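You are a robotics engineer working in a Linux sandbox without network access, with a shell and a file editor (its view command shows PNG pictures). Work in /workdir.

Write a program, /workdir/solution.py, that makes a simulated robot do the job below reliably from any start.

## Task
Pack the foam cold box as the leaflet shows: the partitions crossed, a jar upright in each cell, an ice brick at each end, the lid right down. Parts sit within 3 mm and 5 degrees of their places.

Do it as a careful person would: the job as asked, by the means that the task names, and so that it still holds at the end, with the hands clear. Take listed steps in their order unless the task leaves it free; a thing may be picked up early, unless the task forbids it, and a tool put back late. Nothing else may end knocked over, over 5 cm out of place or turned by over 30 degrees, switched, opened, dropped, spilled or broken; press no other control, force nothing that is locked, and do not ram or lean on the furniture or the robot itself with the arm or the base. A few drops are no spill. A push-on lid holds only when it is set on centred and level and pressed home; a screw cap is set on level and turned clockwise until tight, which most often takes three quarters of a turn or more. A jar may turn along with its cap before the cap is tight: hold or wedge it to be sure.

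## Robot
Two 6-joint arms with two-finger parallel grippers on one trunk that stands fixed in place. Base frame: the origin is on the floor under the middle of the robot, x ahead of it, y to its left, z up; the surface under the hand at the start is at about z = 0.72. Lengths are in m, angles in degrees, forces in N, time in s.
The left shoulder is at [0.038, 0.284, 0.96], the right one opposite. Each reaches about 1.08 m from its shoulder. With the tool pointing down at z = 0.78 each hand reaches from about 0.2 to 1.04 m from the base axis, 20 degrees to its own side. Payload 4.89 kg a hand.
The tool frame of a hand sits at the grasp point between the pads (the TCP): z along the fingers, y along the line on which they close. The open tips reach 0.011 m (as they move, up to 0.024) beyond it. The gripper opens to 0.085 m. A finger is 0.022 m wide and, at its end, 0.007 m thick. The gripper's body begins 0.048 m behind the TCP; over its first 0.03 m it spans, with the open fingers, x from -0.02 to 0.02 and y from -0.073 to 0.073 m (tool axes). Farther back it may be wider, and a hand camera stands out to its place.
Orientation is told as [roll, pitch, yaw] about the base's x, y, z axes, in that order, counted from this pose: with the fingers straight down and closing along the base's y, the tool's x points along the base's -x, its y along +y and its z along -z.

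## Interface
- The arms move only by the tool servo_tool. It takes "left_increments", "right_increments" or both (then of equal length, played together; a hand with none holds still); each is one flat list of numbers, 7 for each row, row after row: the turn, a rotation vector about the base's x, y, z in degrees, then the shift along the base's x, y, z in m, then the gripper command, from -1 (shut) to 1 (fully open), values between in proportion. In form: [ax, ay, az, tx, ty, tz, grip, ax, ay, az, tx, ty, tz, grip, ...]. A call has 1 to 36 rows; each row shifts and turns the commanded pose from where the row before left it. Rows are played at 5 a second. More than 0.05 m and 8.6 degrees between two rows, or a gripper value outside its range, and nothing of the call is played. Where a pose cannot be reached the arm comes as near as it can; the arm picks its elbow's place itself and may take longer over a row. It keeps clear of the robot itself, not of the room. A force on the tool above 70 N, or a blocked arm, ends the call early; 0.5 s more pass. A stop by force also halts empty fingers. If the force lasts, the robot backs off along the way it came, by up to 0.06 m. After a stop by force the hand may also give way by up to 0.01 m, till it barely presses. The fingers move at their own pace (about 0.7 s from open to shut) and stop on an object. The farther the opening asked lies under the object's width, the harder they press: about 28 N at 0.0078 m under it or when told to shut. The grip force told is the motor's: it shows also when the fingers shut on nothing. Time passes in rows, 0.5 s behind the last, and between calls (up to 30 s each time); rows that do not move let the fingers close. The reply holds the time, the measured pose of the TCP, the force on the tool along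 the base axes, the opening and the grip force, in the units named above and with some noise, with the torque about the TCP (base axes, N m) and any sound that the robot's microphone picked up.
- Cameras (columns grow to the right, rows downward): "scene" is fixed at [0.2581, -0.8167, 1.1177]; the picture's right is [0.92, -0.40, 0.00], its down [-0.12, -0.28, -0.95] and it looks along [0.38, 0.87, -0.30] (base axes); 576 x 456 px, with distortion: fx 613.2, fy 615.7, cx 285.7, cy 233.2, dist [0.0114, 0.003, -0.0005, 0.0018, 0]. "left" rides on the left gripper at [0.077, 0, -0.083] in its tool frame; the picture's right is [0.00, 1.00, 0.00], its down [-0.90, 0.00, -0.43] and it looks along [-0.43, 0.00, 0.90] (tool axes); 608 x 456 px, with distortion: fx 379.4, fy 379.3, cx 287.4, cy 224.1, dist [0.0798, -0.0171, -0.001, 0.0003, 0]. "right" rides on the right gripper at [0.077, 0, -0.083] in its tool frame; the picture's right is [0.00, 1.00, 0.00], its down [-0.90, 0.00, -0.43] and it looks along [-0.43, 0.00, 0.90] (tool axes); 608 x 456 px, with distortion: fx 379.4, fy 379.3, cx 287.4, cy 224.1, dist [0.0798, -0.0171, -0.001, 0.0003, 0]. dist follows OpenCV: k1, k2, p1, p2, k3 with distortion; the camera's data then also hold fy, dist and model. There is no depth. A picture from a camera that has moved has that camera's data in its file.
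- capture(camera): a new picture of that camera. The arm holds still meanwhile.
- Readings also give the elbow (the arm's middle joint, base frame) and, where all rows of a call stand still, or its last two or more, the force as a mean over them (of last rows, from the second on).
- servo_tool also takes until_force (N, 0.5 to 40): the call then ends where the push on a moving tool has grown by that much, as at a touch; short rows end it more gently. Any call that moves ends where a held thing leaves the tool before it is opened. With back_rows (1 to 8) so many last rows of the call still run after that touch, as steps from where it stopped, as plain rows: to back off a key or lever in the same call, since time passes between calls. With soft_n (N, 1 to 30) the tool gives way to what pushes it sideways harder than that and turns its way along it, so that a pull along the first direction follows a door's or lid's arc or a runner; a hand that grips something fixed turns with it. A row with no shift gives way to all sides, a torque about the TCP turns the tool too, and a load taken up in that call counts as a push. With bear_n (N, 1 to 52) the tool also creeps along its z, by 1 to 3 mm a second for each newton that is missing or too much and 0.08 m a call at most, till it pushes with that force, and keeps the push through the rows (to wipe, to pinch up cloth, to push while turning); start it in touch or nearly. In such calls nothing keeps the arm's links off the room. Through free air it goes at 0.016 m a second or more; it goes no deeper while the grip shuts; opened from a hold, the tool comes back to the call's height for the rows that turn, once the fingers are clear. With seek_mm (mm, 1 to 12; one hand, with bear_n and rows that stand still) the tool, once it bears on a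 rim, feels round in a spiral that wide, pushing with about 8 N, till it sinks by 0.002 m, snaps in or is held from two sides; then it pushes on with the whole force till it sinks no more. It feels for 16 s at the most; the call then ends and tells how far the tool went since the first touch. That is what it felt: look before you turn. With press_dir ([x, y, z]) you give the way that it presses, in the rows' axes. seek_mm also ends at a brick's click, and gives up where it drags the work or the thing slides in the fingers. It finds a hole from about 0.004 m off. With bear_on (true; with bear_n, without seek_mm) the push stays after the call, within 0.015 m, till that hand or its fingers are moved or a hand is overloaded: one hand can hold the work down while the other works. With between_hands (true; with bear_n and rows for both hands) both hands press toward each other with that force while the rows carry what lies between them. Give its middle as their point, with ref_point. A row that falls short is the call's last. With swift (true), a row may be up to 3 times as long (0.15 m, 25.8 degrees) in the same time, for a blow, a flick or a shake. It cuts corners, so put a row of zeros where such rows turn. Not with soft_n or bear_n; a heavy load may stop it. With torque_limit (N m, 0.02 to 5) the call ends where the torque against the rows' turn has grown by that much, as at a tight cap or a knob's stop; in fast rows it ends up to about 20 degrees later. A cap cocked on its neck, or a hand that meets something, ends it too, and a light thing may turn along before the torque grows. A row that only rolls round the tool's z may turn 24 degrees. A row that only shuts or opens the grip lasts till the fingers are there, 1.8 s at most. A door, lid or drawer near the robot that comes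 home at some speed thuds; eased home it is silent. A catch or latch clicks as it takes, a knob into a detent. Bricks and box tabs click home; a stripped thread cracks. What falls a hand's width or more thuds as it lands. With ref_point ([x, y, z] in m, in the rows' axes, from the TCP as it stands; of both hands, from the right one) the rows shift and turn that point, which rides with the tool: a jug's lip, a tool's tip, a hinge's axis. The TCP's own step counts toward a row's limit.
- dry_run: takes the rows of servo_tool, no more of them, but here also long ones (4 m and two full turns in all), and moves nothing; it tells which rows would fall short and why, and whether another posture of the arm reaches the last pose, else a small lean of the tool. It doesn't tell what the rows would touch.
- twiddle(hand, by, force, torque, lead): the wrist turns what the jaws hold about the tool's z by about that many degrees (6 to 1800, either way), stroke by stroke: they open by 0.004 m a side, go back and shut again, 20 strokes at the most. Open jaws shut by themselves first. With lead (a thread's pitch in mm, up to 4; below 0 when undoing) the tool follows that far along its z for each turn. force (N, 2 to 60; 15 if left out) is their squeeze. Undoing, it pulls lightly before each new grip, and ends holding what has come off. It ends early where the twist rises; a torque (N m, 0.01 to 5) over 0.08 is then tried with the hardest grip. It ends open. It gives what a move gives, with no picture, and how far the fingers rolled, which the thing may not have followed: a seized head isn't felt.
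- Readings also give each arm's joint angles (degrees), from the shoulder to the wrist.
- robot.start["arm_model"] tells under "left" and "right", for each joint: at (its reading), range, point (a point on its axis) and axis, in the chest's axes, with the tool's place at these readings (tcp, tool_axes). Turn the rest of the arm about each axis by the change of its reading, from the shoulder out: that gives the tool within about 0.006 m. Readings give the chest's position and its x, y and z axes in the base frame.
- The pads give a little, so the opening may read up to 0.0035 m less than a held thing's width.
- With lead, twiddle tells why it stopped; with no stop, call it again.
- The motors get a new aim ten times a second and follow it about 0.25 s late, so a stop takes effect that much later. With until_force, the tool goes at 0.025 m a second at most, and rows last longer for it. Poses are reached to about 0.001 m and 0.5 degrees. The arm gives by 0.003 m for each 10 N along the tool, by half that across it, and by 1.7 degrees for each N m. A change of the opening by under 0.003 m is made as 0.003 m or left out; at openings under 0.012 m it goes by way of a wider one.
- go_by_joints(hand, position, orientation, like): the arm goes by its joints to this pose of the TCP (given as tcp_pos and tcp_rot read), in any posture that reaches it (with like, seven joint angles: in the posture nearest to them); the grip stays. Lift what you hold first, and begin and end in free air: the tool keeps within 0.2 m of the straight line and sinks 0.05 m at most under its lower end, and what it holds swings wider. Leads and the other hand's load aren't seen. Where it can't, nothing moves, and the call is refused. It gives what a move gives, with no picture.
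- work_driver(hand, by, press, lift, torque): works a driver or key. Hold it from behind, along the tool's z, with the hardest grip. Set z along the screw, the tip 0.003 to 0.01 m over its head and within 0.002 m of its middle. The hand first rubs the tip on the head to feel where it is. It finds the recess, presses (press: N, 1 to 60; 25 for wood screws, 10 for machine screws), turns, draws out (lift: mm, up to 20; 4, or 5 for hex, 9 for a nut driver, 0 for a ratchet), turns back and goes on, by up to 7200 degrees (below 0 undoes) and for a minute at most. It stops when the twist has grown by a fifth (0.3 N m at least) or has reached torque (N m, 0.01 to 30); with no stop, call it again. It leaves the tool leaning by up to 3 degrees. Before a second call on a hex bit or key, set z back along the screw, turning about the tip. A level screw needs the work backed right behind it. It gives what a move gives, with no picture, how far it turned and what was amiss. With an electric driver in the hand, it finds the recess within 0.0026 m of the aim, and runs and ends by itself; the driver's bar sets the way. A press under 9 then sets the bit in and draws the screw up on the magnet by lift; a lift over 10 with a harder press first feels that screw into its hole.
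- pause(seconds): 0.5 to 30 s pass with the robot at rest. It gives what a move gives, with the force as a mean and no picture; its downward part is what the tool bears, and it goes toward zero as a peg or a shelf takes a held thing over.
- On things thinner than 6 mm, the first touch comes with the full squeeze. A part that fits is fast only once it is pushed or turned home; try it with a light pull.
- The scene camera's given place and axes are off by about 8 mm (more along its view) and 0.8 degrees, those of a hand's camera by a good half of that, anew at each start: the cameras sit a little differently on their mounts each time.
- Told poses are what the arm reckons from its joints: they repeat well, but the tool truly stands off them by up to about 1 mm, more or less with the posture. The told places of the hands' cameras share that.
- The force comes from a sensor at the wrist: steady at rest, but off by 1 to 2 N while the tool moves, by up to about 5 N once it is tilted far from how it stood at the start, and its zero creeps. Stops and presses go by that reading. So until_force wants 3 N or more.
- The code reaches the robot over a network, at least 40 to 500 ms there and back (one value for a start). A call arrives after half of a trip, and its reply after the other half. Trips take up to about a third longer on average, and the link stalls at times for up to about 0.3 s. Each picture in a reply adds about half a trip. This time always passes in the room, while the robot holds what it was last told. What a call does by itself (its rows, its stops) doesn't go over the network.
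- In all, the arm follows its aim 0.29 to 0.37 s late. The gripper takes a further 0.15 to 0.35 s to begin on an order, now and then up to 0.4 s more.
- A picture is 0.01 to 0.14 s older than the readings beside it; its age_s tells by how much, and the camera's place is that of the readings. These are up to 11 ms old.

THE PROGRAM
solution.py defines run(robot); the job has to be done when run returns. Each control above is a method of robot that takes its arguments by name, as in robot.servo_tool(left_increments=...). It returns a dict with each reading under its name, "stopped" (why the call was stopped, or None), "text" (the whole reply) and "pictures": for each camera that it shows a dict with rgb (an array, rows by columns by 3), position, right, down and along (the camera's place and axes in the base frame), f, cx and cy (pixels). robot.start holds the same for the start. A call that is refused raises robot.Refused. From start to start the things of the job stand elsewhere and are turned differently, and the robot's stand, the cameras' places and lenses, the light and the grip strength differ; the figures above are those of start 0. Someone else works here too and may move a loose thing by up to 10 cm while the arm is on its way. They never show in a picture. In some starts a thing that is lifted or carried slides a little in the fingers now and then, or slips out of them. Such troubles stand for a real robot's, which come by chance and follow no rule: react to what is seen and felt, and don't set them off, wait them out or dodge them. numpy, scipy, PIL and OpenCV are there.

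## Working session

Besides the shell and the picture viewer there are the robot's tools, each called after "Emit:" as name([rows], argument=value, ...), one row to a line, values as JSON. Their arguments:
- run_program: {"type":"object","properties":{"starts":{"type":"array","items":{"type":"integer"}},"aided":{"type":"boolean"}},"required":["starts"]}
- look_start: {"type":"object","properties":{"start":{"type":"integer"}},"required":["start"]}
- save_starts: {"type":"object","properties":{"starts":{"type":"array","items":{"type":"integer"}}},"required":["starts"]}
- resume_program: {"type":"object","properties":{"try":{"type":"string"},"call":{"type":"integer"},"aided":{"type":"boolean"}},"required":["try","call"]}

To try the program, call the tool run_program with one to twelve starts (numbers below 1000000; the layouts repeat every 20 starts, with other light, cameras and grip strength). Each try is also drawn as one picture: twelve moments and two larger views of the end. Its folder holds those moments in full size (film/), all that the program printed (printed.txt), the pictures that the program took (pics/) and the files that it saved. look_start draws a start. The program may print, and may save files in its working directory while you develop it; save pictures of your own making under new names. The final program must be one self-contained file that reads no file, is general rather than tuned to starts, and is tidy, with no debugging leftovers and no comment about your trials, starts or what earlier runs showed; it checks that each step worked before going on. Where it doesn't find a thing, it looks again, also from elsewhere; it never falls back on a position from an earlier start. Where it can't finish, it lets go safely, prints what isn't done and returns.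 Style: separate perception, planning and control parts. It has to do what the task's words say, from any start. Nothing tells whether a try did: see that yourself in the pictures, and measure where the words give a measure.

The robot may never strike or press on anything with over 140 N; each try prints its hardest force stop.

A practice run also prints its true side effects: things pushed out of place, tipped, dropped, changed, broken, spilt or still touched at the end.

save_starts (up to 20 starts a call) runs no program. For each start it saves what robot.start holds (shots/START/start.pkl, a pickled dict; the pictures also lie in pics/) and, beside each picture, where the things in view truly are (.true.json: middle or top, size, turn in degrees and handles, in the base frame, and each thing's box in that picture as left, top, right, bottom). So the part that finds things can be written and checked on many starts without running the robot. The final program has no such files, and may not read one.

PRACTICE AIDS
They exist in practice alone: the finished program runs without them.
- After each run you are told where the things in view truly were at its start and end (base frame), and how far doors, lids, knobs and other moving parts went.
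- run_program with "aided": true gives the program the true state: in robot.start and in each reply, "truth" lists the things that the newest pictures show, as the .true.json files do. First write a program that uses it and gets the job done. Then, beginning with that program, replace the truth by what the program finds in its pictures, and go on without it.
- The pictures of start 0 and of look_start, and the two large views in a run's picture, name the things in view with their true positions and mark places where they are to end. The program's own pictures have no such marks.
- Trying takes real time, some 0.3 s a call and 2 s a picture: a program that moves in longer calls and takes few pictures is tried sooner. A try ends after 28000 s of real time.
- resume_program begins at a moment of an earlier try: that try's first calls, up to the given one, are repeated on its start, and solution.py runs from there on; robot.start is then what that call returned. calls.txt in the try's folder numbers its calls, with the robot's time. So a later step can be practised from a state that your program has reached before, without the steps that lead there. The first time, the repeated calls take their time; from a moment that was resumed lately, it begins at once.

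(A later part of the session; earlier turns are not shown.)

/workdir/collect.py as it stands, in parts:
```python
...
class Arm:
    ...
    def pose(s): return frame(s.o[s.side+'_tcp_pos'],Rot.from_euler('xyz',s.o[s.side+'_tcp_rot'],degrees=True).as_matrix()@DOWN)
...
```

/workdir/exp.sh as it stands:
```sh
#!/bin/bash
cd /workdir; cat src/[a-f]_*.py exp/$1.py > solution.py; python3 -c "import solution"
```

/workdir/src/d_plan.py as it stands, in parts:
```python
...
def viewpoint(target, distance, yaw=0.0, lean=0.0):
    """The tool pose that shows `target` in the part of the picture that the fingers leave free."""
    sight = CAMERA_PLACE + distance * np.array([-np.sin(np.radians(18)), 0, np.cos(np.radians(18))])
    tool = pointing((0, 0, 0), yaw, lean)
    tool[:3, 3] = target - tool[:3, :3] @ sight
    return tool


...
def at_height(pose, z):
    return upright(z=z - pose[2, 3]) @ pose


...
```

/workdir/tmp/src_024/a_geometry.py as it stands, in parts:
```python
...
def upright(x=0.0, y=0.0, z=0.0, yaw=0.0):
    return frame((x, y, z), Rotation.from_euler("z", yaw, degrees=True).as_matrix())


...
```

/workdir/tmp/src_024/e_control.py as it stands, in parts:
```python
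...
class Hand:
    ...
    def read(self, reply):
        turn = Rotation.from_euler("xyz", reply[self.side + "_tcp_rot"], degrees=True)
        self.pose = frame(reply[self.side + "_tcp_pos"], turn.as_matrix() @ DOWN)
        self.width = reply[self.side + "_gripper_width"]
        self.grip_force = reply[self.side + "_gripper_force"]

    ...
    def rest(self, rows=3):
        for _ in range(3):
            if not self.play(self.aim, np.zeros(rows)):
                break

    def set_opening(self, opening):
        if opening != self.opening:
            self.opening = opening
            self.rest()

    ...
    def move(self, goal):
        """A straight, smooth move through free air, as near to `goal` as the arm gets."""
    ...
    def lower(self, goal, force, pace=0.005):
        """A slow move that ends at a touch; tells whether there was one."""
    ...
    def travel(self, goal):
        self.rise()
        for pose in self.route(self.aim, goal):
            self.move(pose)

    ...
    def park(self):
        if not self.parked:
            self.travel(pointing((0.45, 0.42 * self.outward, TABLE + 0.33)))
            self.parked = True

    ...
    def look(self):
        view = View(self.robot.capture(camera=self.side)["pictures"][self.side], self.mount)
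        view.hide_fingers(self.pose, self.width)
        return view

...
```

```bash
cd /workdir && for s in 87 56 63; do echo $s; sort -s -t: -k1,1 runs/029_start$s/out.txt | cut -c1-150; done
```

```text
87
(19, 0): 20.0/6 23.7/16! 20.0/4 20.0/4 20.0/4 20.0/4 | 20.0/4 20.0/4 20.0/4 20.0/5 20.0/4 20.0/4 20.0/4
(19, 0): 20.0/6 24.4/9! 20.4/8 19.6/6 19.6/5 19.6/5 | 19.6/5 19.6/5 19.6/4 19.6/5 19.6/5 19.6/5 19.6/5
(19, 0): 20.9/13 20.0/4 20.0/4 20.0/4 20.0/4 20.0/4 | 20.0/4 20.0/3 20.0/4 20.0/4 20.0/4 20.0/4 20.0/4
(19, 0): 20.0/5 20.0/4 20.0/4 20.0/4 20.0/5 20.0/4 | 20.0/4 20.0/4 20.0/3 20.0/4 20.0/4 20.0/4 20.0/4
(19, 0): 20.0/4 20.0/4 20.0/4 20.0/4 20.0/4 20.0/5 | 20.0/4 20.0/4 20.0/4 20.0/4 20.0/4 20.0/4 20.0/5
(19, 0): 20.0/5 28.4/0! 20.9/8 20.0/5 19.6/4 19.6/5 | 19.6/4 19.6/4 19.6/5 19.6/4 19.6/5 19.6/5 19.6/5
(19.5, 23): 20.9/7 20.0/5 20.0/4 20.0/4 20.0/4 20.0/4 | 20.0/4 20.0/4 20.0/5 20.0/5 20.0/4 20.0/5 20.0/5
(19.5, 23): 20.4/7 23.9/17! 20.9/6 20.0/4 20.0/4 20.0/4 | 20.0/4 21.1/10 20.0/4 20.0/4 20.0/4 20.0/4 20.0/4
(19.5, 23): 20.9/7 20.0/5 20.0/4 20.0/5 20.0/4 20.0/4 | 20.0/4 20.0/4 20.0/4 20.0/5 20.0/4 20.0/4 20.0/4
(19.5, 23): 20.9/8 23.2/15! 16.8/16 23.7/17! 20.9/6 20.4/5 | 20.0/4 20.0/4 20.0/3 20.0/4 20.0/4 20.0/4 20.0/4
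(19.5, 23): 20.9/8 20.0/5 20.0/5 20.0/5 20.0/5 20.0/4 | 20.0/4 20.0/4 20.0/4 20.0/4 20.0/4 20.0/4 20.0/5
(19.5, 23): 20.4/3 20.4/3 20.9/4 20.9/4 20.9/4 20.9/4 | 20.4/4 20.9/4 20.4/3!
(20, 0): 20.9/5 24.4/15! 21.1/6 20.4/4 20.4/4 20.4/4 | 20.4/4 20.4/4 20.4/4 20.4/4 19.2/0!
(20, 0): 18.3/33 23.9/17! 20.9/6 20.4/4 20.4/4 20.4/4 | 18.8/0!
(20, 0): 20.4/22 29.5/0! 21.6/10 28.8/2! 26.7/0 21.1/9 | 20.0/0!
(20, 0): 20.4/6 23.9/15! 20.9/7 23.9/14! 20.9/6 20.4/4 | 20.4/4 20.4/4 20.4/4 20.4/4 20.4/4 20.0/4 20.4/4
(20, 0): 20.9/5 28.8/1! 21.1/7 20.9/4 20.4/4 20.4/4 | 20.4/4 20.4/4 20.4/3 20.4/3 20.4/4 20.4/4 20.4/4
(20, 0): 20.9/4 20.9/3 20.9/3 20.9/3 20.9/4 20.9/4 | 20.9/3 20.9/4 18.3/31!
(20, 24): 21.1/7 20.4/5 20.4/4 20.4/4 20.4/4 20.4/4 | 20.4/4 20.4/4 20.4/3 20.4/4 20.4/4 20.4/4 20.4/4
(20, 24): 20.9/4 20.9/3 20.9/3 20.9/4 20.9/3 20.9/4 | 20.9/4 20.9/3 20.9/3 20.9/3 20.9/3 20.9/3 20.9/3
(20, 24): 21.1/8 29.5/2! 20.9/4 27.2/2! 21.1/7 20.4/4 | 20.4/4 20.4/4 20.4/4 20.4/4 20.4/4 20.4/4 20.4/3
(20, 24): 18.1/31 24.4/8! 21.1/7 20.4/4 20.4/4 20.4/4 | 20.4/3 20.4/4 20.4/4 20.4/4 20.4/4 20.4/4 20.4/4
(20, 24): 28.4/1! 21.1/7 20.4/4 20.4/4 20.4/4 20.4/3 | 20.4/4 20.4/3 20.4/4 20.4/3 20.4/4 20.4/4 20.4/4
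(20, 24): 20.0/30 29.5/0! 20.0/37 24.8/14! 29.5/0 21.1/8 | 20.4/4 20.4/5 20.4/4 20.4/4 20.4/4 20.4/4 20.4/4
touch 65.3
56
(19, 0): 20.4/6 20.4/6 20.4/6 20.4/6 20.4/6 20.4/6 | 20.0/6 20.0/6 20.0/5 20.0/6 20.0/5 20.0/6 20.0/6
(19, 0): 20.0/6 20.0/6 20.0/7 20.0/6 20.0/6 20.0/6 | 20.0/6 20.0/6 20.0/6 20.0/7 20.0/6 20.0/6 20.0/6
(19, 0): 20.4/6 20.4/6 20.4/6 20.4/6 20.4/6 20.4/6 | 20.4/6 20.4/6 20.4/6 20.4/6 20.4/6 20.4/6 20.4/6
(19, 0): 20.0/8 20.4/4 20.4/5 20.4/6 20.4/5 20.4/6 | 20.4/5 20.4/5 20.4/5 20.4/5 20.4/5 20.4/5 20.4/5
(19, 0): 20.0/8 20.4/5 20.4/6 20.4/6 20.4/6 20.4/6 | 20.4/6 20.8/6 20.4/5 20.8/5 20.4/6 20.8/6 20.4/5
(19, 0): 20.4/6 20.0/6 20.0/6 20.0/6 20.0/7 20.0/6 | 20.0/6 20.4/6 20.4/6 20.4/6 20.4/6 20.4/6 20.4/6
(19.5, 23): 20.4/7 20.4/6 20.4/5 20.4/6 20.4/6 20.4/5 | 20.4/5 20.4/5 20.4/5 20.4/5 20.4/5 20.4/6 20.4/5
(19.5, 23): 20.8/8 20.4/6 20.4/5 20.4/6 20.4/6 20.4/6 | 20.4/5 20.4/6 20.4/5 20.4/6 20.4/6 20.4/6 20.4/5
(19.5, 23): 20.4/7 20.4/5 20.8/5 20.8/6 20.8/5 20.8/5 | 20.8/5 23.2/15 20.4/6 20.4/5 20.4/6 20.4/6 20.4/6
(19.5, 23): 20.8/4 20.8/5 20.8/5 20.8/5 20.8/5 20.8/5 | 20.8/5 20.8/4 20.8/4 20.8/4 20.8/4 20.8/5 20.8/5
(19.5, 23): 20.4/6 20.4/6 20.4/6 20.4/6 20.4/6 20.4/6 | 20.4/5 20.8/6 28.0/1!
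(19.5, 23): 21.2/9 20.4/6 20.4/6 20.4/5 20.4/6 20.4/6 | 20.4/5 20.4/6 20.4/6 20.4/5 20.4/6 20.4/6 20.4/6
(20, 0): 21.2/5 21.2/5 21.2/5 21.2/5 21.2/4 21.2/5 | 20.8/4 20.8/4 20.8/5 20.8/5 20.8/5 20.8/5 20.8/4
(20, 0): 21.2/5 20.8/4 20.8/4 20.8/5 20.8/4 20.8/5 | 20.8/5 20.8/4 20.8/4 20.8/4 20.8/4 20.8/4 20.8/5
(20, 0): 21.2/4 21.2/4 21.2/4 21.2/4 21.2/4 21.2/4 | 21.2/4 21.2/4 21.2/5 21.2/4 21.2/4 21.2/4 21.2/4
(20, 0): 21.2/10 24.4/9! 21.6/8 20.8/5 20.8/5 20.8/5 | 20.8/5 20.8/5 20.8/5 20.8/5 20.8/5 20.8/4 20.8/5
(20, 0): 21.2/7 21.2/5 21.2/4 21.2/5 21.2/4 21.2/5 | 21.2/4 21.2/4 21.2/4 21.2/4 21.2/5 21.2/5 21.2/4
(20, 0): 21.2/7 20.8/5 20.8/6 20.8/5 20.8/6 20.8/5 | 20.8/5 20.8/6 20.8/5 20.8/5 20.8/5 20.8/5 20.8/5
(20, 24): 21.2/5 20.8/5 20.8/5 20.8/5 20.8/5 20.8/5 | 20.8/4 20.8/5 20.8/5 20.8/4 20.8/5 20.8/5 20.8/5
(20, 24): 20.8/5 20.8/5 20.8/5 20.8/5 20.8/5 20.8/5 | 29.6/0!
(20, 24): 21.2/4 21.2/5 21.2/5 21.2/5 21.2/5 21.2/4 | 21.2/4 21.2/4 21.2/4 21.2/4 21.2/4 21.2/5 21.2/4
(20, 24): 20.8/6 28.8/1! 21.2/4 21.2/4 21.2/4 21.2/4 | 21.2/4 21.2/4 21.2/4 21.2/4 21.2/4 21.2/3 21.2/4
(20, 24): 21.2/4 21.2/4 21.2/4 21.2/4 21.2/4 21.2/4 | 20.8/5 30.0/0!
(20, 24): 20.8/5 24.4/14! 21.2/7 20.8/6 20.8/4 20.8/5 | 22.4/12 20.8/5 20.8/5 20.8/5 20.8/5 20.8/5 20.8/5
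touch 64.6
63
(19, 0): 20.1/6 28.9/0! 20.9/13 20.1/5 20.1/5 20.1/4 | 20.1/4 20.1/5 20.1/4 20.1/5 20.1/4 20.1/5 20.1/4
(19, 0): 20.1/5 16.7/0 22.4/12! 28.1/0 24.3/21! 28.9/1! | 28.5/0!
(19, 0): 20.1/4 20.1/4 20.1/4 20.1/4 20.1/5 20.1/4 | 20.1/4 20.1/4 20.1/4 20.1/4 20.1/4 20.1/4 20.1/4
(19, 0): 20.1/6 28.5/0! 19.8/4 28.1/1! 19.4/22 28.5/1! | 16.3/24 18.6/0!
(19, 0): 20.1/6 23.9/18! 23.9/0 23.2/18! 28.9/0 23.6/19! | 21.7/2!
(19, 0): 20.1/5 23.9/11! 17.5/35 28.9/0! 19.8/27 23.9/11! | 25.1/0
(19.5, 23): 20.5/4 27.0/1! 20.9/6 20.5/4 20.5/4 20.5/4 | 20.5/4 20.5/5 20.5/4 20.5/4 20.5/4 20.5/4 20.5/4
(19.5, 23): 23.2/0 23.6/16! 29.6/2 23.2/16! 20.5/0 23.6/17! | 29.3/1!
(19.5, 23): 17.5/31 29.3/0! 20.5/4 20.5/4 20.5/3 20.5/4 | 20.5/4 20.5/4 20.5/3 20.5/4 20.5/4 20.5/4 20.5/3
(19.5, 23): 28.1/2! 29.3/2 23.2/14! 23.9/17! 20.5/4 24.3/5! | 28.9/1!
(19.5, 23): 17.5/0 24.7/18! 20.1/5 24.3/15! 28.9/0 23.6/17! | 24.3/2!
(19.5, 23): 30.0/1 23.2/14! 16.3/13 23.6/19! 29.3/1 23.2/23! | 28.9/1!
(20, 0): 20.1/33 28.9/1! 17.9/30 30.0/0! 23.2/12! 20.9/6 | 20.5/4 20.5/5 20.5/3 20.5/4 20.5/3 20.5/4 20.5/4
(20, 0): 28.1/1! 20.9/4 23.9/18! 20.9/6 20.5/5 20.5/4 | 20.5/5 20.1/4 20.5/4 20.1/4 20.5/4 20.5/4 20.5/4
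(20, 0): 20.9/4 29.3/0! 18.2/33 28.9/2! 18.6/34 24.3/11! | 28.9/2!
(20, 0): 20.9/3 20.9/4 20.9/4 20.9/3 20.9/3 20.9/3 | 20.9/4 20.9/4 20.9/3 20.9/3 20.9/4 20.9/4 20.9/3
(20, 0): 20.9/3 20.9/3 20.9/3 20.9/3 20.9/3 20.9/3 | 20.9/3 20.9/3 20.9/3 20.9/3 20.9/3 20.9/3 20.9/3
(20, 0): 17.9/32 28.9/1! 21.3/8 20.5/4 20.5/4 20.5/4 | 20.5/4 20.5/4 20.5/4 20.5/4 20.5/3 20.5/4 20.5/4
(20, 24): 20.9/6 29.3/0! 17.5/30 27.7/1! 25.5/2! 30.4/1 | 23.2/17!
(20, 24): 18.6/34 29.3/0! 30.0/0! 20.9/3 20.9/3 20.9/3 | 20.9/3 21.3/4 21.3/4 20.9/4 20.9/3 20.9/3 20.9/3
(20, 24): 24.7/5! 20.9/4 20.9/3 20.9/3 20.9/3 20.9/3 | 20.9/3 20.9/4 20.9/3 20.9/3 20.9/3 20.9/3 20.9/3
(20, 24): 20.9/4 20.9/4 20.9/3 20.9/3 20.9/3 20.9/3 | 20.9/4 20.9/3 20.9/3 20.9/4 20.9/3 20.9/4 20.9/3
(20, 24): 20.9/4 23.9/15! 23.9/16! 20.9/6 27.4/1! 20.5/23 | 23.9/14!
(20, 24): 20.9/5 24.3/13! 19.4/36 27.0/2! 21.3/4 20.9/4 | 20.9/3 20.9/3 20.9/3 20.9/3 20.9/3 20.9/3 20.9/3
touch 63.5
```

```bash
cd /workdir && cat > exp/e12.py <<'EOF'
def run(robot):
    L=Hand(robot,'left'); R=Hand(robot,'right'); L.opening=0.02; last={}; known={}; out=[]
    real=robot.servo_tool
    def upd(o):
        last['o']=o
        for t in o['truth']:
            c=t['centre']; b=known['foam cold box']['centre']; k=t['name']
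            if k in ('crab roe jar','blue ice brick'): k=(k[-3:],c[0]>b[0] and k[-1]=='r',c[1]>b[1]); t=dict(t,rel=((np.array(c)-b)*1000).round()[:2].astype(int))
            known[k]=t
        return o
    class W:
        Refused=robot.Refused
        def servo_tool(s,**k): return upd(real(**k))
        def capture(s,**k): return upd(robot.capture(**k))
    L.robot=R.robot=W(); known['foam cold box']=dict(centre=[0.7222,-0.0455,0.755])
    def lid():
        t=known['foam lid']; b=known['foam cold box']['centre']
        return ' [%d]%.1f/%.1f z%.0f (%s t%d)'%(L.opening*1000,L.width*1000,L.grip_force,(L.pose[2,3]-.851)*1000,' '.join('%d'%x for x in ((np.array(t['centre'])-b)*1000).round()-(0,0,57)),t['tilt'])
    def parts():
        L.move(upright(-.02,.2,.07)@seat); R.travel(viewpoint(np.array([.722,-.045,.79]),.36,0,10)); R.look(); R.park()
        return '    '+' '.join('%s%s'%(k[0],t['rel']) for k,t in sorted((k,t) for k,t in known.items() if isinstance(k,tuple)))+' box %s'%known['foam cold box']['centre']
    top=L.aim.copy(); seat=at_height(top,.851); out.append(parts())
    for dx,dy in [(0,0),(0,0),(1,0),(-1,0),(0,1),(0,-1),(2,0),(-2,0),(1,1),(-1,-1)]:
        b=known['foam cold box']['centre']; s=upright(dx/1000+b[0]-.7225,dy/1000+b[1]+.0453)@seat
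        L.set_opening(0); L.move(upright(z=.07)@s); L.move(upright(z=.042)@s)
        c=known['foam lid']['centre']; s=upright(b[0]+dx/1000-c[0],b[1]+dy/1000-c[1])@s; L.move(upright(z=.042)@s); line='%s:'%((dx,dy),)+lid()
        L.lower(upright(z=.009)@s,4); line+=lid()
        L.set_opening(.052); line+=lid()
        L.lower(upright(z=.004)@s,5); line+=lid()
        L.set_opening(.027); line+=lid()
        L.lower(upright(z=-.015)@s,4); line+=lid()
        L.set_opening(.04); line+=lid(); out.append(line)
        c=known['foam lid']['centre']; L.move(upright(c[0]-top[0,3],c[1]-top[1,3],c[2]-.812)@seat)
        L.set_opening(.022); L.rest(10); L.move(upright(z=.06)@L.aim); out.append('    lifted'+lid())
        if L.grip_force<.6: L.set_opening(.04); L.move(upright(z=-.06)@L.aim); L.set_opening(0); L.move(upright(z=.06)@L.aim); out.append('    firm'+lid())
        L.set_opening(0); out.append(parts())
    open('out.txt','w').write('\n'.join(out))
EOF
./exp.sh e12
```

```text
(no output)
```

Emit:
resume_program(try="020_start48", call=400, aided=true)

```text
start 48: the program ran to its end; ended at 1174 s after 196 calls; force stops 0; side effects: cold lid is still touched; picture: runs/030_start48/film.png
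truly, at the start (base frame, m): foam cold box middle [0.723, -0.045, 0.755], turned -89.0 degrees; short partition middle [0.604, 0.292, 0.754], turned -91.0 degrees; long partition middle [0.656, 0.291, 0.754], turned -91.0 degrees; crab roe jar middle [0.662, -0.249, 0.76], turned -94.0 degrees; crab roe jar middle [0.656, -0.333, 0.76], turned -94.0 degrees; crab roe jar middle [0.58, -0.243, 0.76], turned -94.0 degrees; crab roe jar middle [0.575, -0.327, 0.76], turned -94.0 degrees; blue ice brick middle [0.772, -0.258, 0.759], turned -94.0 degrees; blue ice brick middle [0.766, -0.338, 0.759], turned -94.0 degrees; foam lid middle [0.824, 0.327, 0.758], turned 86.0 degrees; new waybill label middle [0.645, -0.615, 0.795], turned -90.0 degrees; red tape gun middle [0.703, -0.486, 0.749], turned 2.0 degrees; label feeder middle [0.671, -0.615, 0.757], turned -90.0 degrees; partition rack middle [0.724, 0.291, 0.732], turned -91.0 degrees; jar tray middle [0.684, -0.292, 0.727], turned -94.0 degrees
truly, at the end (base frame, m): foam cold box middle [0.711, -0.039, 0.755], turned -89.0 degrees; short partition middle [0.711, -0.039, 0.759], turned -179.0 degrees; long partition middle [0.711, -0.039, 0.759], turned -89.0 degrees; crab roe jar middle [0.676, 0.003, 0.77], turned -92.0 degrees; crab roe jar middle [0.739, -0.076, 0.77], turned -94.0 degrees; crab roe jar middle [0.737, 0.001, 0.77], turned 178.0 degrees; crab roe jar middle [0.679, -0.074, 0.77], turned -96.0 degrees; blue ice brick middle [0.715, -0.13, 0.769], turned -89.0 degrees; blue ice brick middle [0.71, 0.053, 0.769], turned -89.0 degrees; foam lid middle [0.703, 0.155, 0.882], turned 91.0 degrees; partition rack middle [0.726, 0.29, 0.732], turned -91.0 degrees; new waybill label middle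 [0.645, -0.615, 0.795], turned -90.0 degrees; red tape gun middle [0.703, -0.486, 0.749], turned 2.0 degrees; label feeder middle [0.671, -0.615, 0.757], turned -90.0 degrees; jar tray middle [0.684, -0.293, 0.727], turned -94.0 degrees; cold box leaflet middle [1.027, -0.126, 0.853], turned -102.0 degrees
```

```bash
cd /workdir && cat runs/030_start48/out.txt
```

```text
    ick[  1 -90] ick[-1 91] jar[-29 -35] jar[-31  34] jar[ 32 -35] jar[31 35] box [0.722, -0.045, 0.755]
(0, 0): [0]14.8/35.2 z42 (-1 0 42 t1) [0]14.8/35.1 z25 (0 0 25 t0) [52]51.6/0.1 z25 (-5 0 4 t3) [52]51.6/0.1 z4 (-5 0 4 t3) [27]27.2/1.0 z4 (-1 0 2 t2) [27]26.8/0.0 z-0 (1 -1 0 t0) [40]39.6/0.0 z-0 (1 -1 0 t0)
    lifted [22]23.6/6.1 z61 (-1 0 59 t0)
    ick[ -1 -90] ick[-3 91] jar[-31 -35] jar[-32  35] jar[ 30 -34] jar[28 36] box [0.724, -0.046, 0.755]
(0, 0): [0]14.8/35.6 z42 (0 0 40 t0) [0]14.8/35.3 z26 (0 0 24 t0) [52]51.6/0.1 z26 (-5 1 4 t3) [52]51.6/0.0 z4 (-5 1 4 t3) [27]27.2/0.9 z4 (0 1 2 t1) [27]26.8/0.0 z1 (0 1 1 t0) [40]39.6/0.2 z1 (0 1 1 t0)
    lifted [22]23.2/5.8 z62 (0 -1 60 t0)
    ick[ -1 -90] ick[-4 91] jar[-31 -35] jar[-35  35] jar[ 29 -34] jar[27 36] box [0.724, -0.045, 0.755]
(1, 0): [0]14.8/36.2 z42 (0 1 40 t0) [0]14.8/36.3 z26 (0 1 24 t0) [52]51.6/0.0 z26 (-2 0 3 t2) [52]51.6/0.0 z4 (-2 0 3 t2) [27]27.2/0.9 z4 (0 0 2 t2) [27]26.8/0.1 z3 (0 0 1 t1) [40]39.6/0.0 z3 (0 0 1 t1)
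    lifted [22]22.4/0.1 z61 (6 0 4 t3)
    firm [0]15.2/37.6 z61 (14 0 61 t1)
    ick[  0 -90] ick[-2 91] jar[-30 -35] jar[-34  37] jar[ 29 -34] jar[29 37] box [0.72, -0.044, 0.755]
(-1, 0): [0]14.8/37.6 z42 (-2 0 41 t0) [0]14.8/37.8 z24 (-1 0 24 t0) [52]52.8/0.1 z24 (6 1 4 t3) [52]52.8/0.1 z14 (7 1 3 t3) [27]26.8/0.6 z16 (2 1 2 t2) [27]26.8/0.0 z16 (1 1 0 t0) [40]39.6/0.1 z16 (1 1 0 t0)
    lifted [22]21.6/0.1 z60 (0 1 0 t0)
    firm [0]18.0/37.6 z60 (4 0 59 t0)
    ick[  5 -90] ick[-1 91] jar[-32 -37] jar[-35  36] jar[ 30 -34] jar[26 36] box [0.712, -0.042, 0.755]
(0, 1): [0]14.8/37.7 z42 (-1 1 36 t0) [0]14.8/38.1 z30 (-1 1 24 t0) [52]52.8/0.1 z30 (5 0 4 t3) [52]52.8/0.1 z5 (5 0 4 t3) [27]26.8/0.8 z5 (2 0 3 t2) [27]26.8/0.7 z-0 (1 0 1 t0) [40]39.6/0.1 z1 (1 0 1 t0)
    lifted [22]23.2/4.5 z62 (0 0 61 t0)
    ick[  4 -90] ick[-2 91] jar[-33 -37] jar[-35  36] jar[ 30 -34] jar[26 36] box [0.712, -0.042, 0.755]
(0, -1): [0]14.8/37.6 z43 (0 -1 41 t1) [0]14.8/37.9 z25 (0 -1 24 t0) [52]52.8/0.0 z25 (4 -1 4 t3) [52]52.8/0.1 z4 (3 0 3 t2) [27]26.8/1.3 z4 (1 0 3 t2) [27]26.8/0.0 z0 (0 0 0 t0) [40]39.6/0.0 z0 (0 0 0 t0)
    lifted [22]23.2/5.3 z60 (-1 -1 59 t0)
    ick[  4 -91] ick[-2 91] jar[-33 -37] jar[-35  36] jar[ 27 -35] jar[26 35] box [0.712, -0.041, 0.755]
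(2, 0): [0]14.8/37.8 z42 (2 0 33 t0) [0]14.8/38.3 z32 (1 1 24 t0) [52]52.8/0.1 z32 (7 0 4 t3) [52]52.8/0.1 z5 (7 0 4 t3) [27]26.8/1.2 z5 (2 0 3 t2) [27]26.8/0.0 z-1 (1 0 1 t1) [40]39.6/0.1 z1 (1 0 1 t1)
    lifted [22]23.2/5.6 z62 (1 -1 61 t0)
    ick[  3 -90] ick[-2 91] jar[-33 -37] jar[-35  36] jar[ 27 -35] jar[26 36] box [0.712, -0.041, 0.755]
(-2, 0): [0]14.8/35.5 z43 (-2 1 42 t0) [0]14.8/35.2 z25 (-1 0 24 t0) [52]51.6/0.1 z25 (4 0 4 t3) [52]51.6/0.0 z4 (4 0 4 t3) [27]27.2/1.8 z5 (1 0 3 t2) [27]26.8/0.1 z0 (0 0 0 t0) [40]39.6/0.0 z0 (0 0 0 t0)
    lifted [22]23.2/4.8 z60 (-1 0 60 t0)
    ick[  3 -90] ick[-2 91] jar[-33 -37] jar[-35  36] jar[ 27 -35] jar[26 36] box [0.711, -0.041, 0.755]
(1, 1): [0]14.8/36.3 z42 (1 1 41 t0) [0]14.8/36.5 z24 (1 1 24 t0) [52]51.6/0.0 z24 (6 -1 4 t3) [52]51.6/0.1 z4 (6 -1 4 t3) [27]27.2/1.4 z4 (1 -1 3 t2) [27]26.8/0.1 z-0 (0 -1 0 t0) [40]39.6/0.0 z-0 (0 -1 0 t0)
    lifted [22]23.6/5.6 z61 (-2 -3 59 t1)
    ick[  3 -91] ick[-2 92] jar[-32 -35] jar[-35  42] jar[ 27 -37] jar[26 40] box [0.712, -0.039, 0.755]
(-1, -1): [0]14.8/36.4 z42 (-1 -2 40 t1) [0]14.8/36.2 z27 (-1 -1 25 t1) [52]51.6/0.0 z27 (5 0 4 t3) [52]51.6/0.1 z4 (5 0 4 t3) [27]27.2/1.3 z5 (0 0 3 t2) [27]26.8/0.1 z-1 (-1 0 0 t0) [40]39.6/0.1 z0 (-1 0 0 t0)
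    lifted [22]23.2/5.2 z61 (0 -1 60 t0)
    ick[  4 -91] ick[-1 92] jar[-32 -35] jar[-35  42] jar[ 28 -37] jar[26 40] box [0.711, -0.039, 0.755]
```

```bash
cd /workdir && python3 - <<'EOF'
s=open('exp/e12.py').read()
a=s.index("    for dx,dy in [")
s=s[:a]+'''    for dx,dy in [(0,0),(0,0),(1,0),(-1,0),(0,1),(0,-1),(1,1),(-1,-1),(0,0),(1,0),(-1,0),(0,0)]:
        b=known['foam cold box']['centre']; s=upright(dx/1000+b[0]-.7225,dy/1000+b[1]+.0453)@seat
        L.set_opening(0); L.move(upright(z=.07)@s); L.move(upright(z=.046)@s)
        c=known['foam lid']['centre']; s=upright(0,b[1]+dy/1000-c[1])@s; L.move(upright(z=.042)@s); line='%s:'%((dx,dy),)+lid()
        L.lower(upright(z=.009)@s,4,pace=.0025); line+=lid()
        L.set_opening(.052); line+=lid()
        L.lower(upright(z=.004)@s,5); line+=lid()
        L.set_opening(.028); line+=lid(); out.append(line)
        for w in (.025,.024,.023,.022,0):
            L.set_opening(w); L.rest(6); L.move(upright(z=.002)@L.aim); L.move(upright(z=.008)@L.aim); z=known['foam lid']['centre'][2]; out.append('    try'+lid())
            if z>.819: break
            L.set_opening(.03); L.move(upright(z=.003)@s)
        L.move(upright(z=.06)@s); out.append('    lifted'+lid())
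        L.lower(upright(z=.06)@s,4); L.opening=L.opening if L.grip_force>.6 else L.opening
        if L.grip_force<.6: L.set_opening(.052); L.move(upright(z=.003)@s); L.set_opening(0); L.move(upright(z=.06)@s); out.append('    firm'+lid())
        L.set_opening(0); out.append(parts())
    open('out.txt','w').write('\\n'.join(out))
'''
open('exp/e13.py','w').write(s)
EOF
./exp.sh e13
```

```text
(no output)
```

Emit:
resume_program(try="020_start48", call=400, aided=true)

```text
start 48: the program ran to its end; ended at 1236 s after 243 calls; force stops 0; side effects: cold lid is still touched; picture: runs/031_start48/film.png
truly, at the start (base frame, m): foam cold box middle [0.723, -0.045, 0.755], turned -89.0 degrees; short partition middle [0.604, 0.292, 0.754], turned -91.0 degrees; long partition middle [0.656, 0.291, 0.754], turned -91.0 degrees; crab roe jar middle [0.662, -0.249, 0.76], turned -94.0 degrees; crab roe jar middle [0.656, -0.333, 0.76], turned -94.0 degrees; crab roe jar middle [0.58, -0.243, 0.76], turned -94.0 degrees; crab roe jar middle [0.575, -0.327, 0.76], turned -94.0 degrees; blue ice brick middle [0.772, -0.258, 0.759], turned -94.0 degrees; blue ice brick middle [0.766, -0.338, 0.759], turned -94.0 degrees; foam lid middle [0.824, 0.327, 0.758], turned 86.0 degrees; new waybill label middle [0.645, -0.615, 0.795], turned -90.0 degrees; red tape gun middle [0.703, -0.486, 0.749], turned 2.0 degrees; label feeder middle [0.671, -0.615, 0.757], turned -90.0 degrees; partition rack middle [0.724, 0.291, 0.732], turned -91.0 degrees; jar tray middle [0.684, -0.292, 0.727], turned -94.0 degrees
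truly, at the end (base frame, m): foam cold box middle [0.728, -0.043, 0.755], turned -89.0 degrees; short partition middle [0.727, -0.044, 0.759], turned -179.0 degrees; long partition middle [0.727, -0.044, 0.759], turned -89.0 degrees; crab roe jar middle [0.695, -0.009, 0.77], turned -93.0 degrees; crab roe jar middle [0.758, -0.078, 0.77], turned -96.0 degrees; crab roe jar middle [0.756, -0.008, 0.77], turned 177.0 degrees; crab roe jar middle [0.698, -0.079, 0.77], turned -93.0 degrees; blue ice brick middle [0.727, -0.134, 0.769], turned -89.0 degrees; blue ice brick middle [0.724, 0.048, 0.769], turned -89.0 degrees; foam lid middle [0.703, 0.156, 0.878], turned 91.0 degrees; partition rack middle [0.726, 0.29, 0.732], turned -91.0 degrees; new waybill label middle [0.645, -0.615, 0.795], turned -90.0 degrees; red tape gun middle [0.703, -0.486, 0.749], turned 2.0 degrees; label feeder middle [0.671, -0.615, 0.757], turned -90.0 degrees; jar tray middle [0.684, -0.293, 0.727], turned -94.0 degrees; cold box leaflet middle [1.027, -0.126, 0.853], turned -102.0 degrees
```

```bash
cd /workdir && cat $(ls -d runs/03*_start48 | tail -1)/out.txt
```

```text
    ick[  1 -90] ick[-1 91] jar[-29 -35] jar[-31  34] jar[ 32 -35] jar[31 35] box [0.722, -0.045, 0.755]
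(0, 0): [0]14.8/35.2 z42 (0 0 42 t1) [0]14.8/35.6 z25 (0 0 24 t0) [52]51.6/0.1 z25 (-2 0 3 t2) [52]51.6/0.1 z5 (-2 0 3 t2) [28]28.0/1.4 z5 (-1 0 3 t2)
    try [25]25.6/1.4 z15 (-1 0 10 t1)
    lifted [25]25.6/0.8 z60 (-1 0 56 t1)
    firm [0]16.0/36.8 z61 (-4 0 60 t3)
    ick[  0 -90] ick[-3 91] jar[-30 -35] jar[-32  35] jar[ 31 -34] jar[29 36] box [0.727, -0.045, 0.755]
(0, 0): [0]14.8/37.6 z42 (1 -1 41 t2) [0]14.8/37.6 z25 (0 -1 25 t1) [52]52.8/0.1 z25 (5 0 4 t3) [52]52.8/0.0 z5 (5 0 4 t3) [28]28.0/1.1 z5 (1 0 3 t2)
    try [25]25.2/1.1 z14 (0 0 12 t0)
    lifted [25]25.2/1.1 z60 (0 0 57 t0)
    ick[  0 -91] ick[-3 91] jar[-30 -36] jar[-32  34] jar[ 30 -35] jar[29 35] box [0.727, -0.044, 0.755]
(1, 0): [0]14.8/36.5 z42 (1 0 39 t1) [0]14.8/36.5 z27 (1 -1 24 t0) [52]51.6/0.0 z27 (-1 -1 3 t2) [52]51.6/0.0 z4 (-1 -1 3 t2) [28]28.0/1.4 z4 (0 -1 2 t1)
    try [25]25.2/0.9 z14 (0 0 10 t1)
    lifted [25]25.2/0.5 z60 (0 0 56 t1)
    ick[  0 -90] ick[-3 91] jar[-30 -35] jar[-32  35] jar[ 31 -35] jar[29 35] box [0.728, -0.044, 0.755]
(-1, 0): [0]14.8/37.6 z42 (0 -1 38 t1) [0]14.8/38.0 z28 (0 -1 24 t0) [52]52.8/0.1 z28 (-5 -1 4 t3) [52]52.8/0.0 z4 (-5 -1 4 t3) [28]28.0/1.8 z4 (-1 0 2 t2)
    try [25]25.2/0.8 z15 (-1 0 13 t1)
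    lifted [25]25.2/0.9 z60 (-1 -1 58 t1)
    firm [0]26.0/37.7 z60 (-2 0 60 t2)
    ick[ -1 -90] ick[-4 91] jar[-31 -35] jar[-33  35] jar[ 30 -35] jar[28 35] box [0.73, -0.044, 0.755]
(0, 1): [0]26.0/37.4 z41 (0 2 42 t2) [0]26.0/38.4 z8 (1 1 8 t2) [52]52.0/0.0 z8 (0 0 2 t1) [52]52.0/0.0 z3 (0 0 2 t1) [28]28.0/0.1 z3 (0 0 2 t1)
    try [25]25.2/1.2 z15 (0 2 14 t1)
    lifted [25]25.2/0.7 z60 (0 1 58 t2)
    ick[ -1 -90] ick[-4 91] jar[-31 -35] jar[-33  35] jar[ 30 -35] jar[28 35] box [0.73, -0.044, 0.755]
(0, -1): [0]14.8/37.8 z42 (0 -1 40 t2) [0]14.8/37.6 z27 (1 -1 25 t1) [52]52.8/0.0 z27 (0 -1 3 t0) [52]52.8/0.1 z4 (0 -1 3 t0) [28]27.6/0.0 z4 (0 -1 3 t0)
    try [25]24.8/1.2 z16 (0 0 14 t0)
    lifted [25]24.8/1.2 z59 (0 0 57 t0)
    ick[ -1 -90] ick[-3 91] jar[-31 -35] jar[-33  35] jar[ 30 -35] jar[28 35] box [0.73, -0.044, 0.755]
(1, 1): [0]14.8/37.7 z41 (1 2 39 t1) [0]14.8/38.1 z27 (1 1 24 t1) [52]52.8/0.1 z27 (5 1 4 t3) [52]52.8/0.1 z4 (5 1 4 t3) [28]28.0/0.8 z4 (1 1 3 t2)
    try [25]25.2/0.4 z14 (3 2 13 t1)
    lifted [25]25.2/0.8 z60 (3 2 58 t1)
    ick[  0 -90] ick[-3 91] jar[-30 -35] jar[-32  35] jar[ 31 -35] jar[29 35] box [0.729, -0.044, 0.755]
(-1, -1): [0]14.8/37.8 z42 (-1 -1 40 t1) [0]14.8/38.4 z26 (0 -1 24 t0) [52]52.8/0.1 z26 (-5 -1 4 t3) [52]52.8/0.1 z5 (-5 -1 4 t3) [28]28.0/0.7 z5 (-2 0 3 t2)
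    try [25]25.2/1.0 z15 (-2 -1 13 t1)
    lifted [25]25.2/0.8 z59 (-2 0 57 t1)
    ick[  0 -90] ick[-3 91] jar[-30 -35] jar[-32  35] jar[ 30 -35] jar[29 36] box [0.73, -0.044, 0.755]
(0, 0): [0]14.8/37.1 z42 (0 0 39 t1) [0]14.8/36.5 z27 (0 0 25 t1) [52]51.6/0.1 z27 (5 1 4 t3) [52]51.6/0.0 z4 (5 1 4 t3) [28]28.0/1.0 z5 (1 1 2 t2)
    try [25]25.6/2.0 z14 (1 1 11 t1)
    lifted [25]25.2/1.0 z60 (1 1 57 t1)
    ick[  0 -90] ick[-3 91] jar[-30 -35] jar[-32  35] jar[ 31 -35] jar[29 36] box [0.729, -0.044, 0.755]
(1, 0): [0]14.8/36.7 z42 (0 0 39 t1) [0]14.8/37.3 z28 (1 0 25 t1) [52]51.6/0.0 z28 (-4 0 4 t3) [52]51.6/0.0 z5 (-2 0 3 t2) [28]28.0/1.1 z4 (-1 0 2 t2)
    try [25]25.6/1.0 z16 (0 0 13 t1)
    lifted [25]25.2/0.3 z60 (0 -1 57 t1)
    ick[  0 -90] ick[-3 91] jar[-30 -35] jar[-32  35] jar[ 30 -35] jar[29 36] box [0.73, -0.044, 0.755]
(-1, 0): [0]14.8/38.0 z42 (1 1 39 t1) [0]14.8/37.2 z28 (1 1 25 t1) [52]52.8/0.1 z28 (4 1 4 t3) [52]52.8/0.1 z4 (2 0 3 t2) [28]28.0/1.5 z4 (0 0 2 t2)
    try [25]25.6/1.9 z14 (1 0 11 t1)
    lifted [25]25.2/0.4 z60 (1 0 57 t1)
    ick[  0 -91] ick[-3 90] jar[-30 -36] jar[-32  34] jar[ 31 -35] jar[29 35] box [0.728, -0.043, 0.755]
(0, 0): [0]14.8/37.8 z41 (0 0 38 t1) [0]14.8/37.5 z28 (0 0 24 t0) [52]52.8/0.0 z28 (5 0 4 t3) [52]52.8/0.1 z4 (5 0 4 t3) [28]28.0/0.8 z4 (1 0 2 t2)
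    try [25]25.6/2.0 z15 (0 0 12 t1)
    lifted [25]25.2/0.6 z61 (0 0 58 t1)
    ick[ -1 -91] ick[-4 91] jar[-30 -36] jar[-33  34] jar[ 30 -35] jar[28 35] box [0.728, -0.043, 0.755]
```

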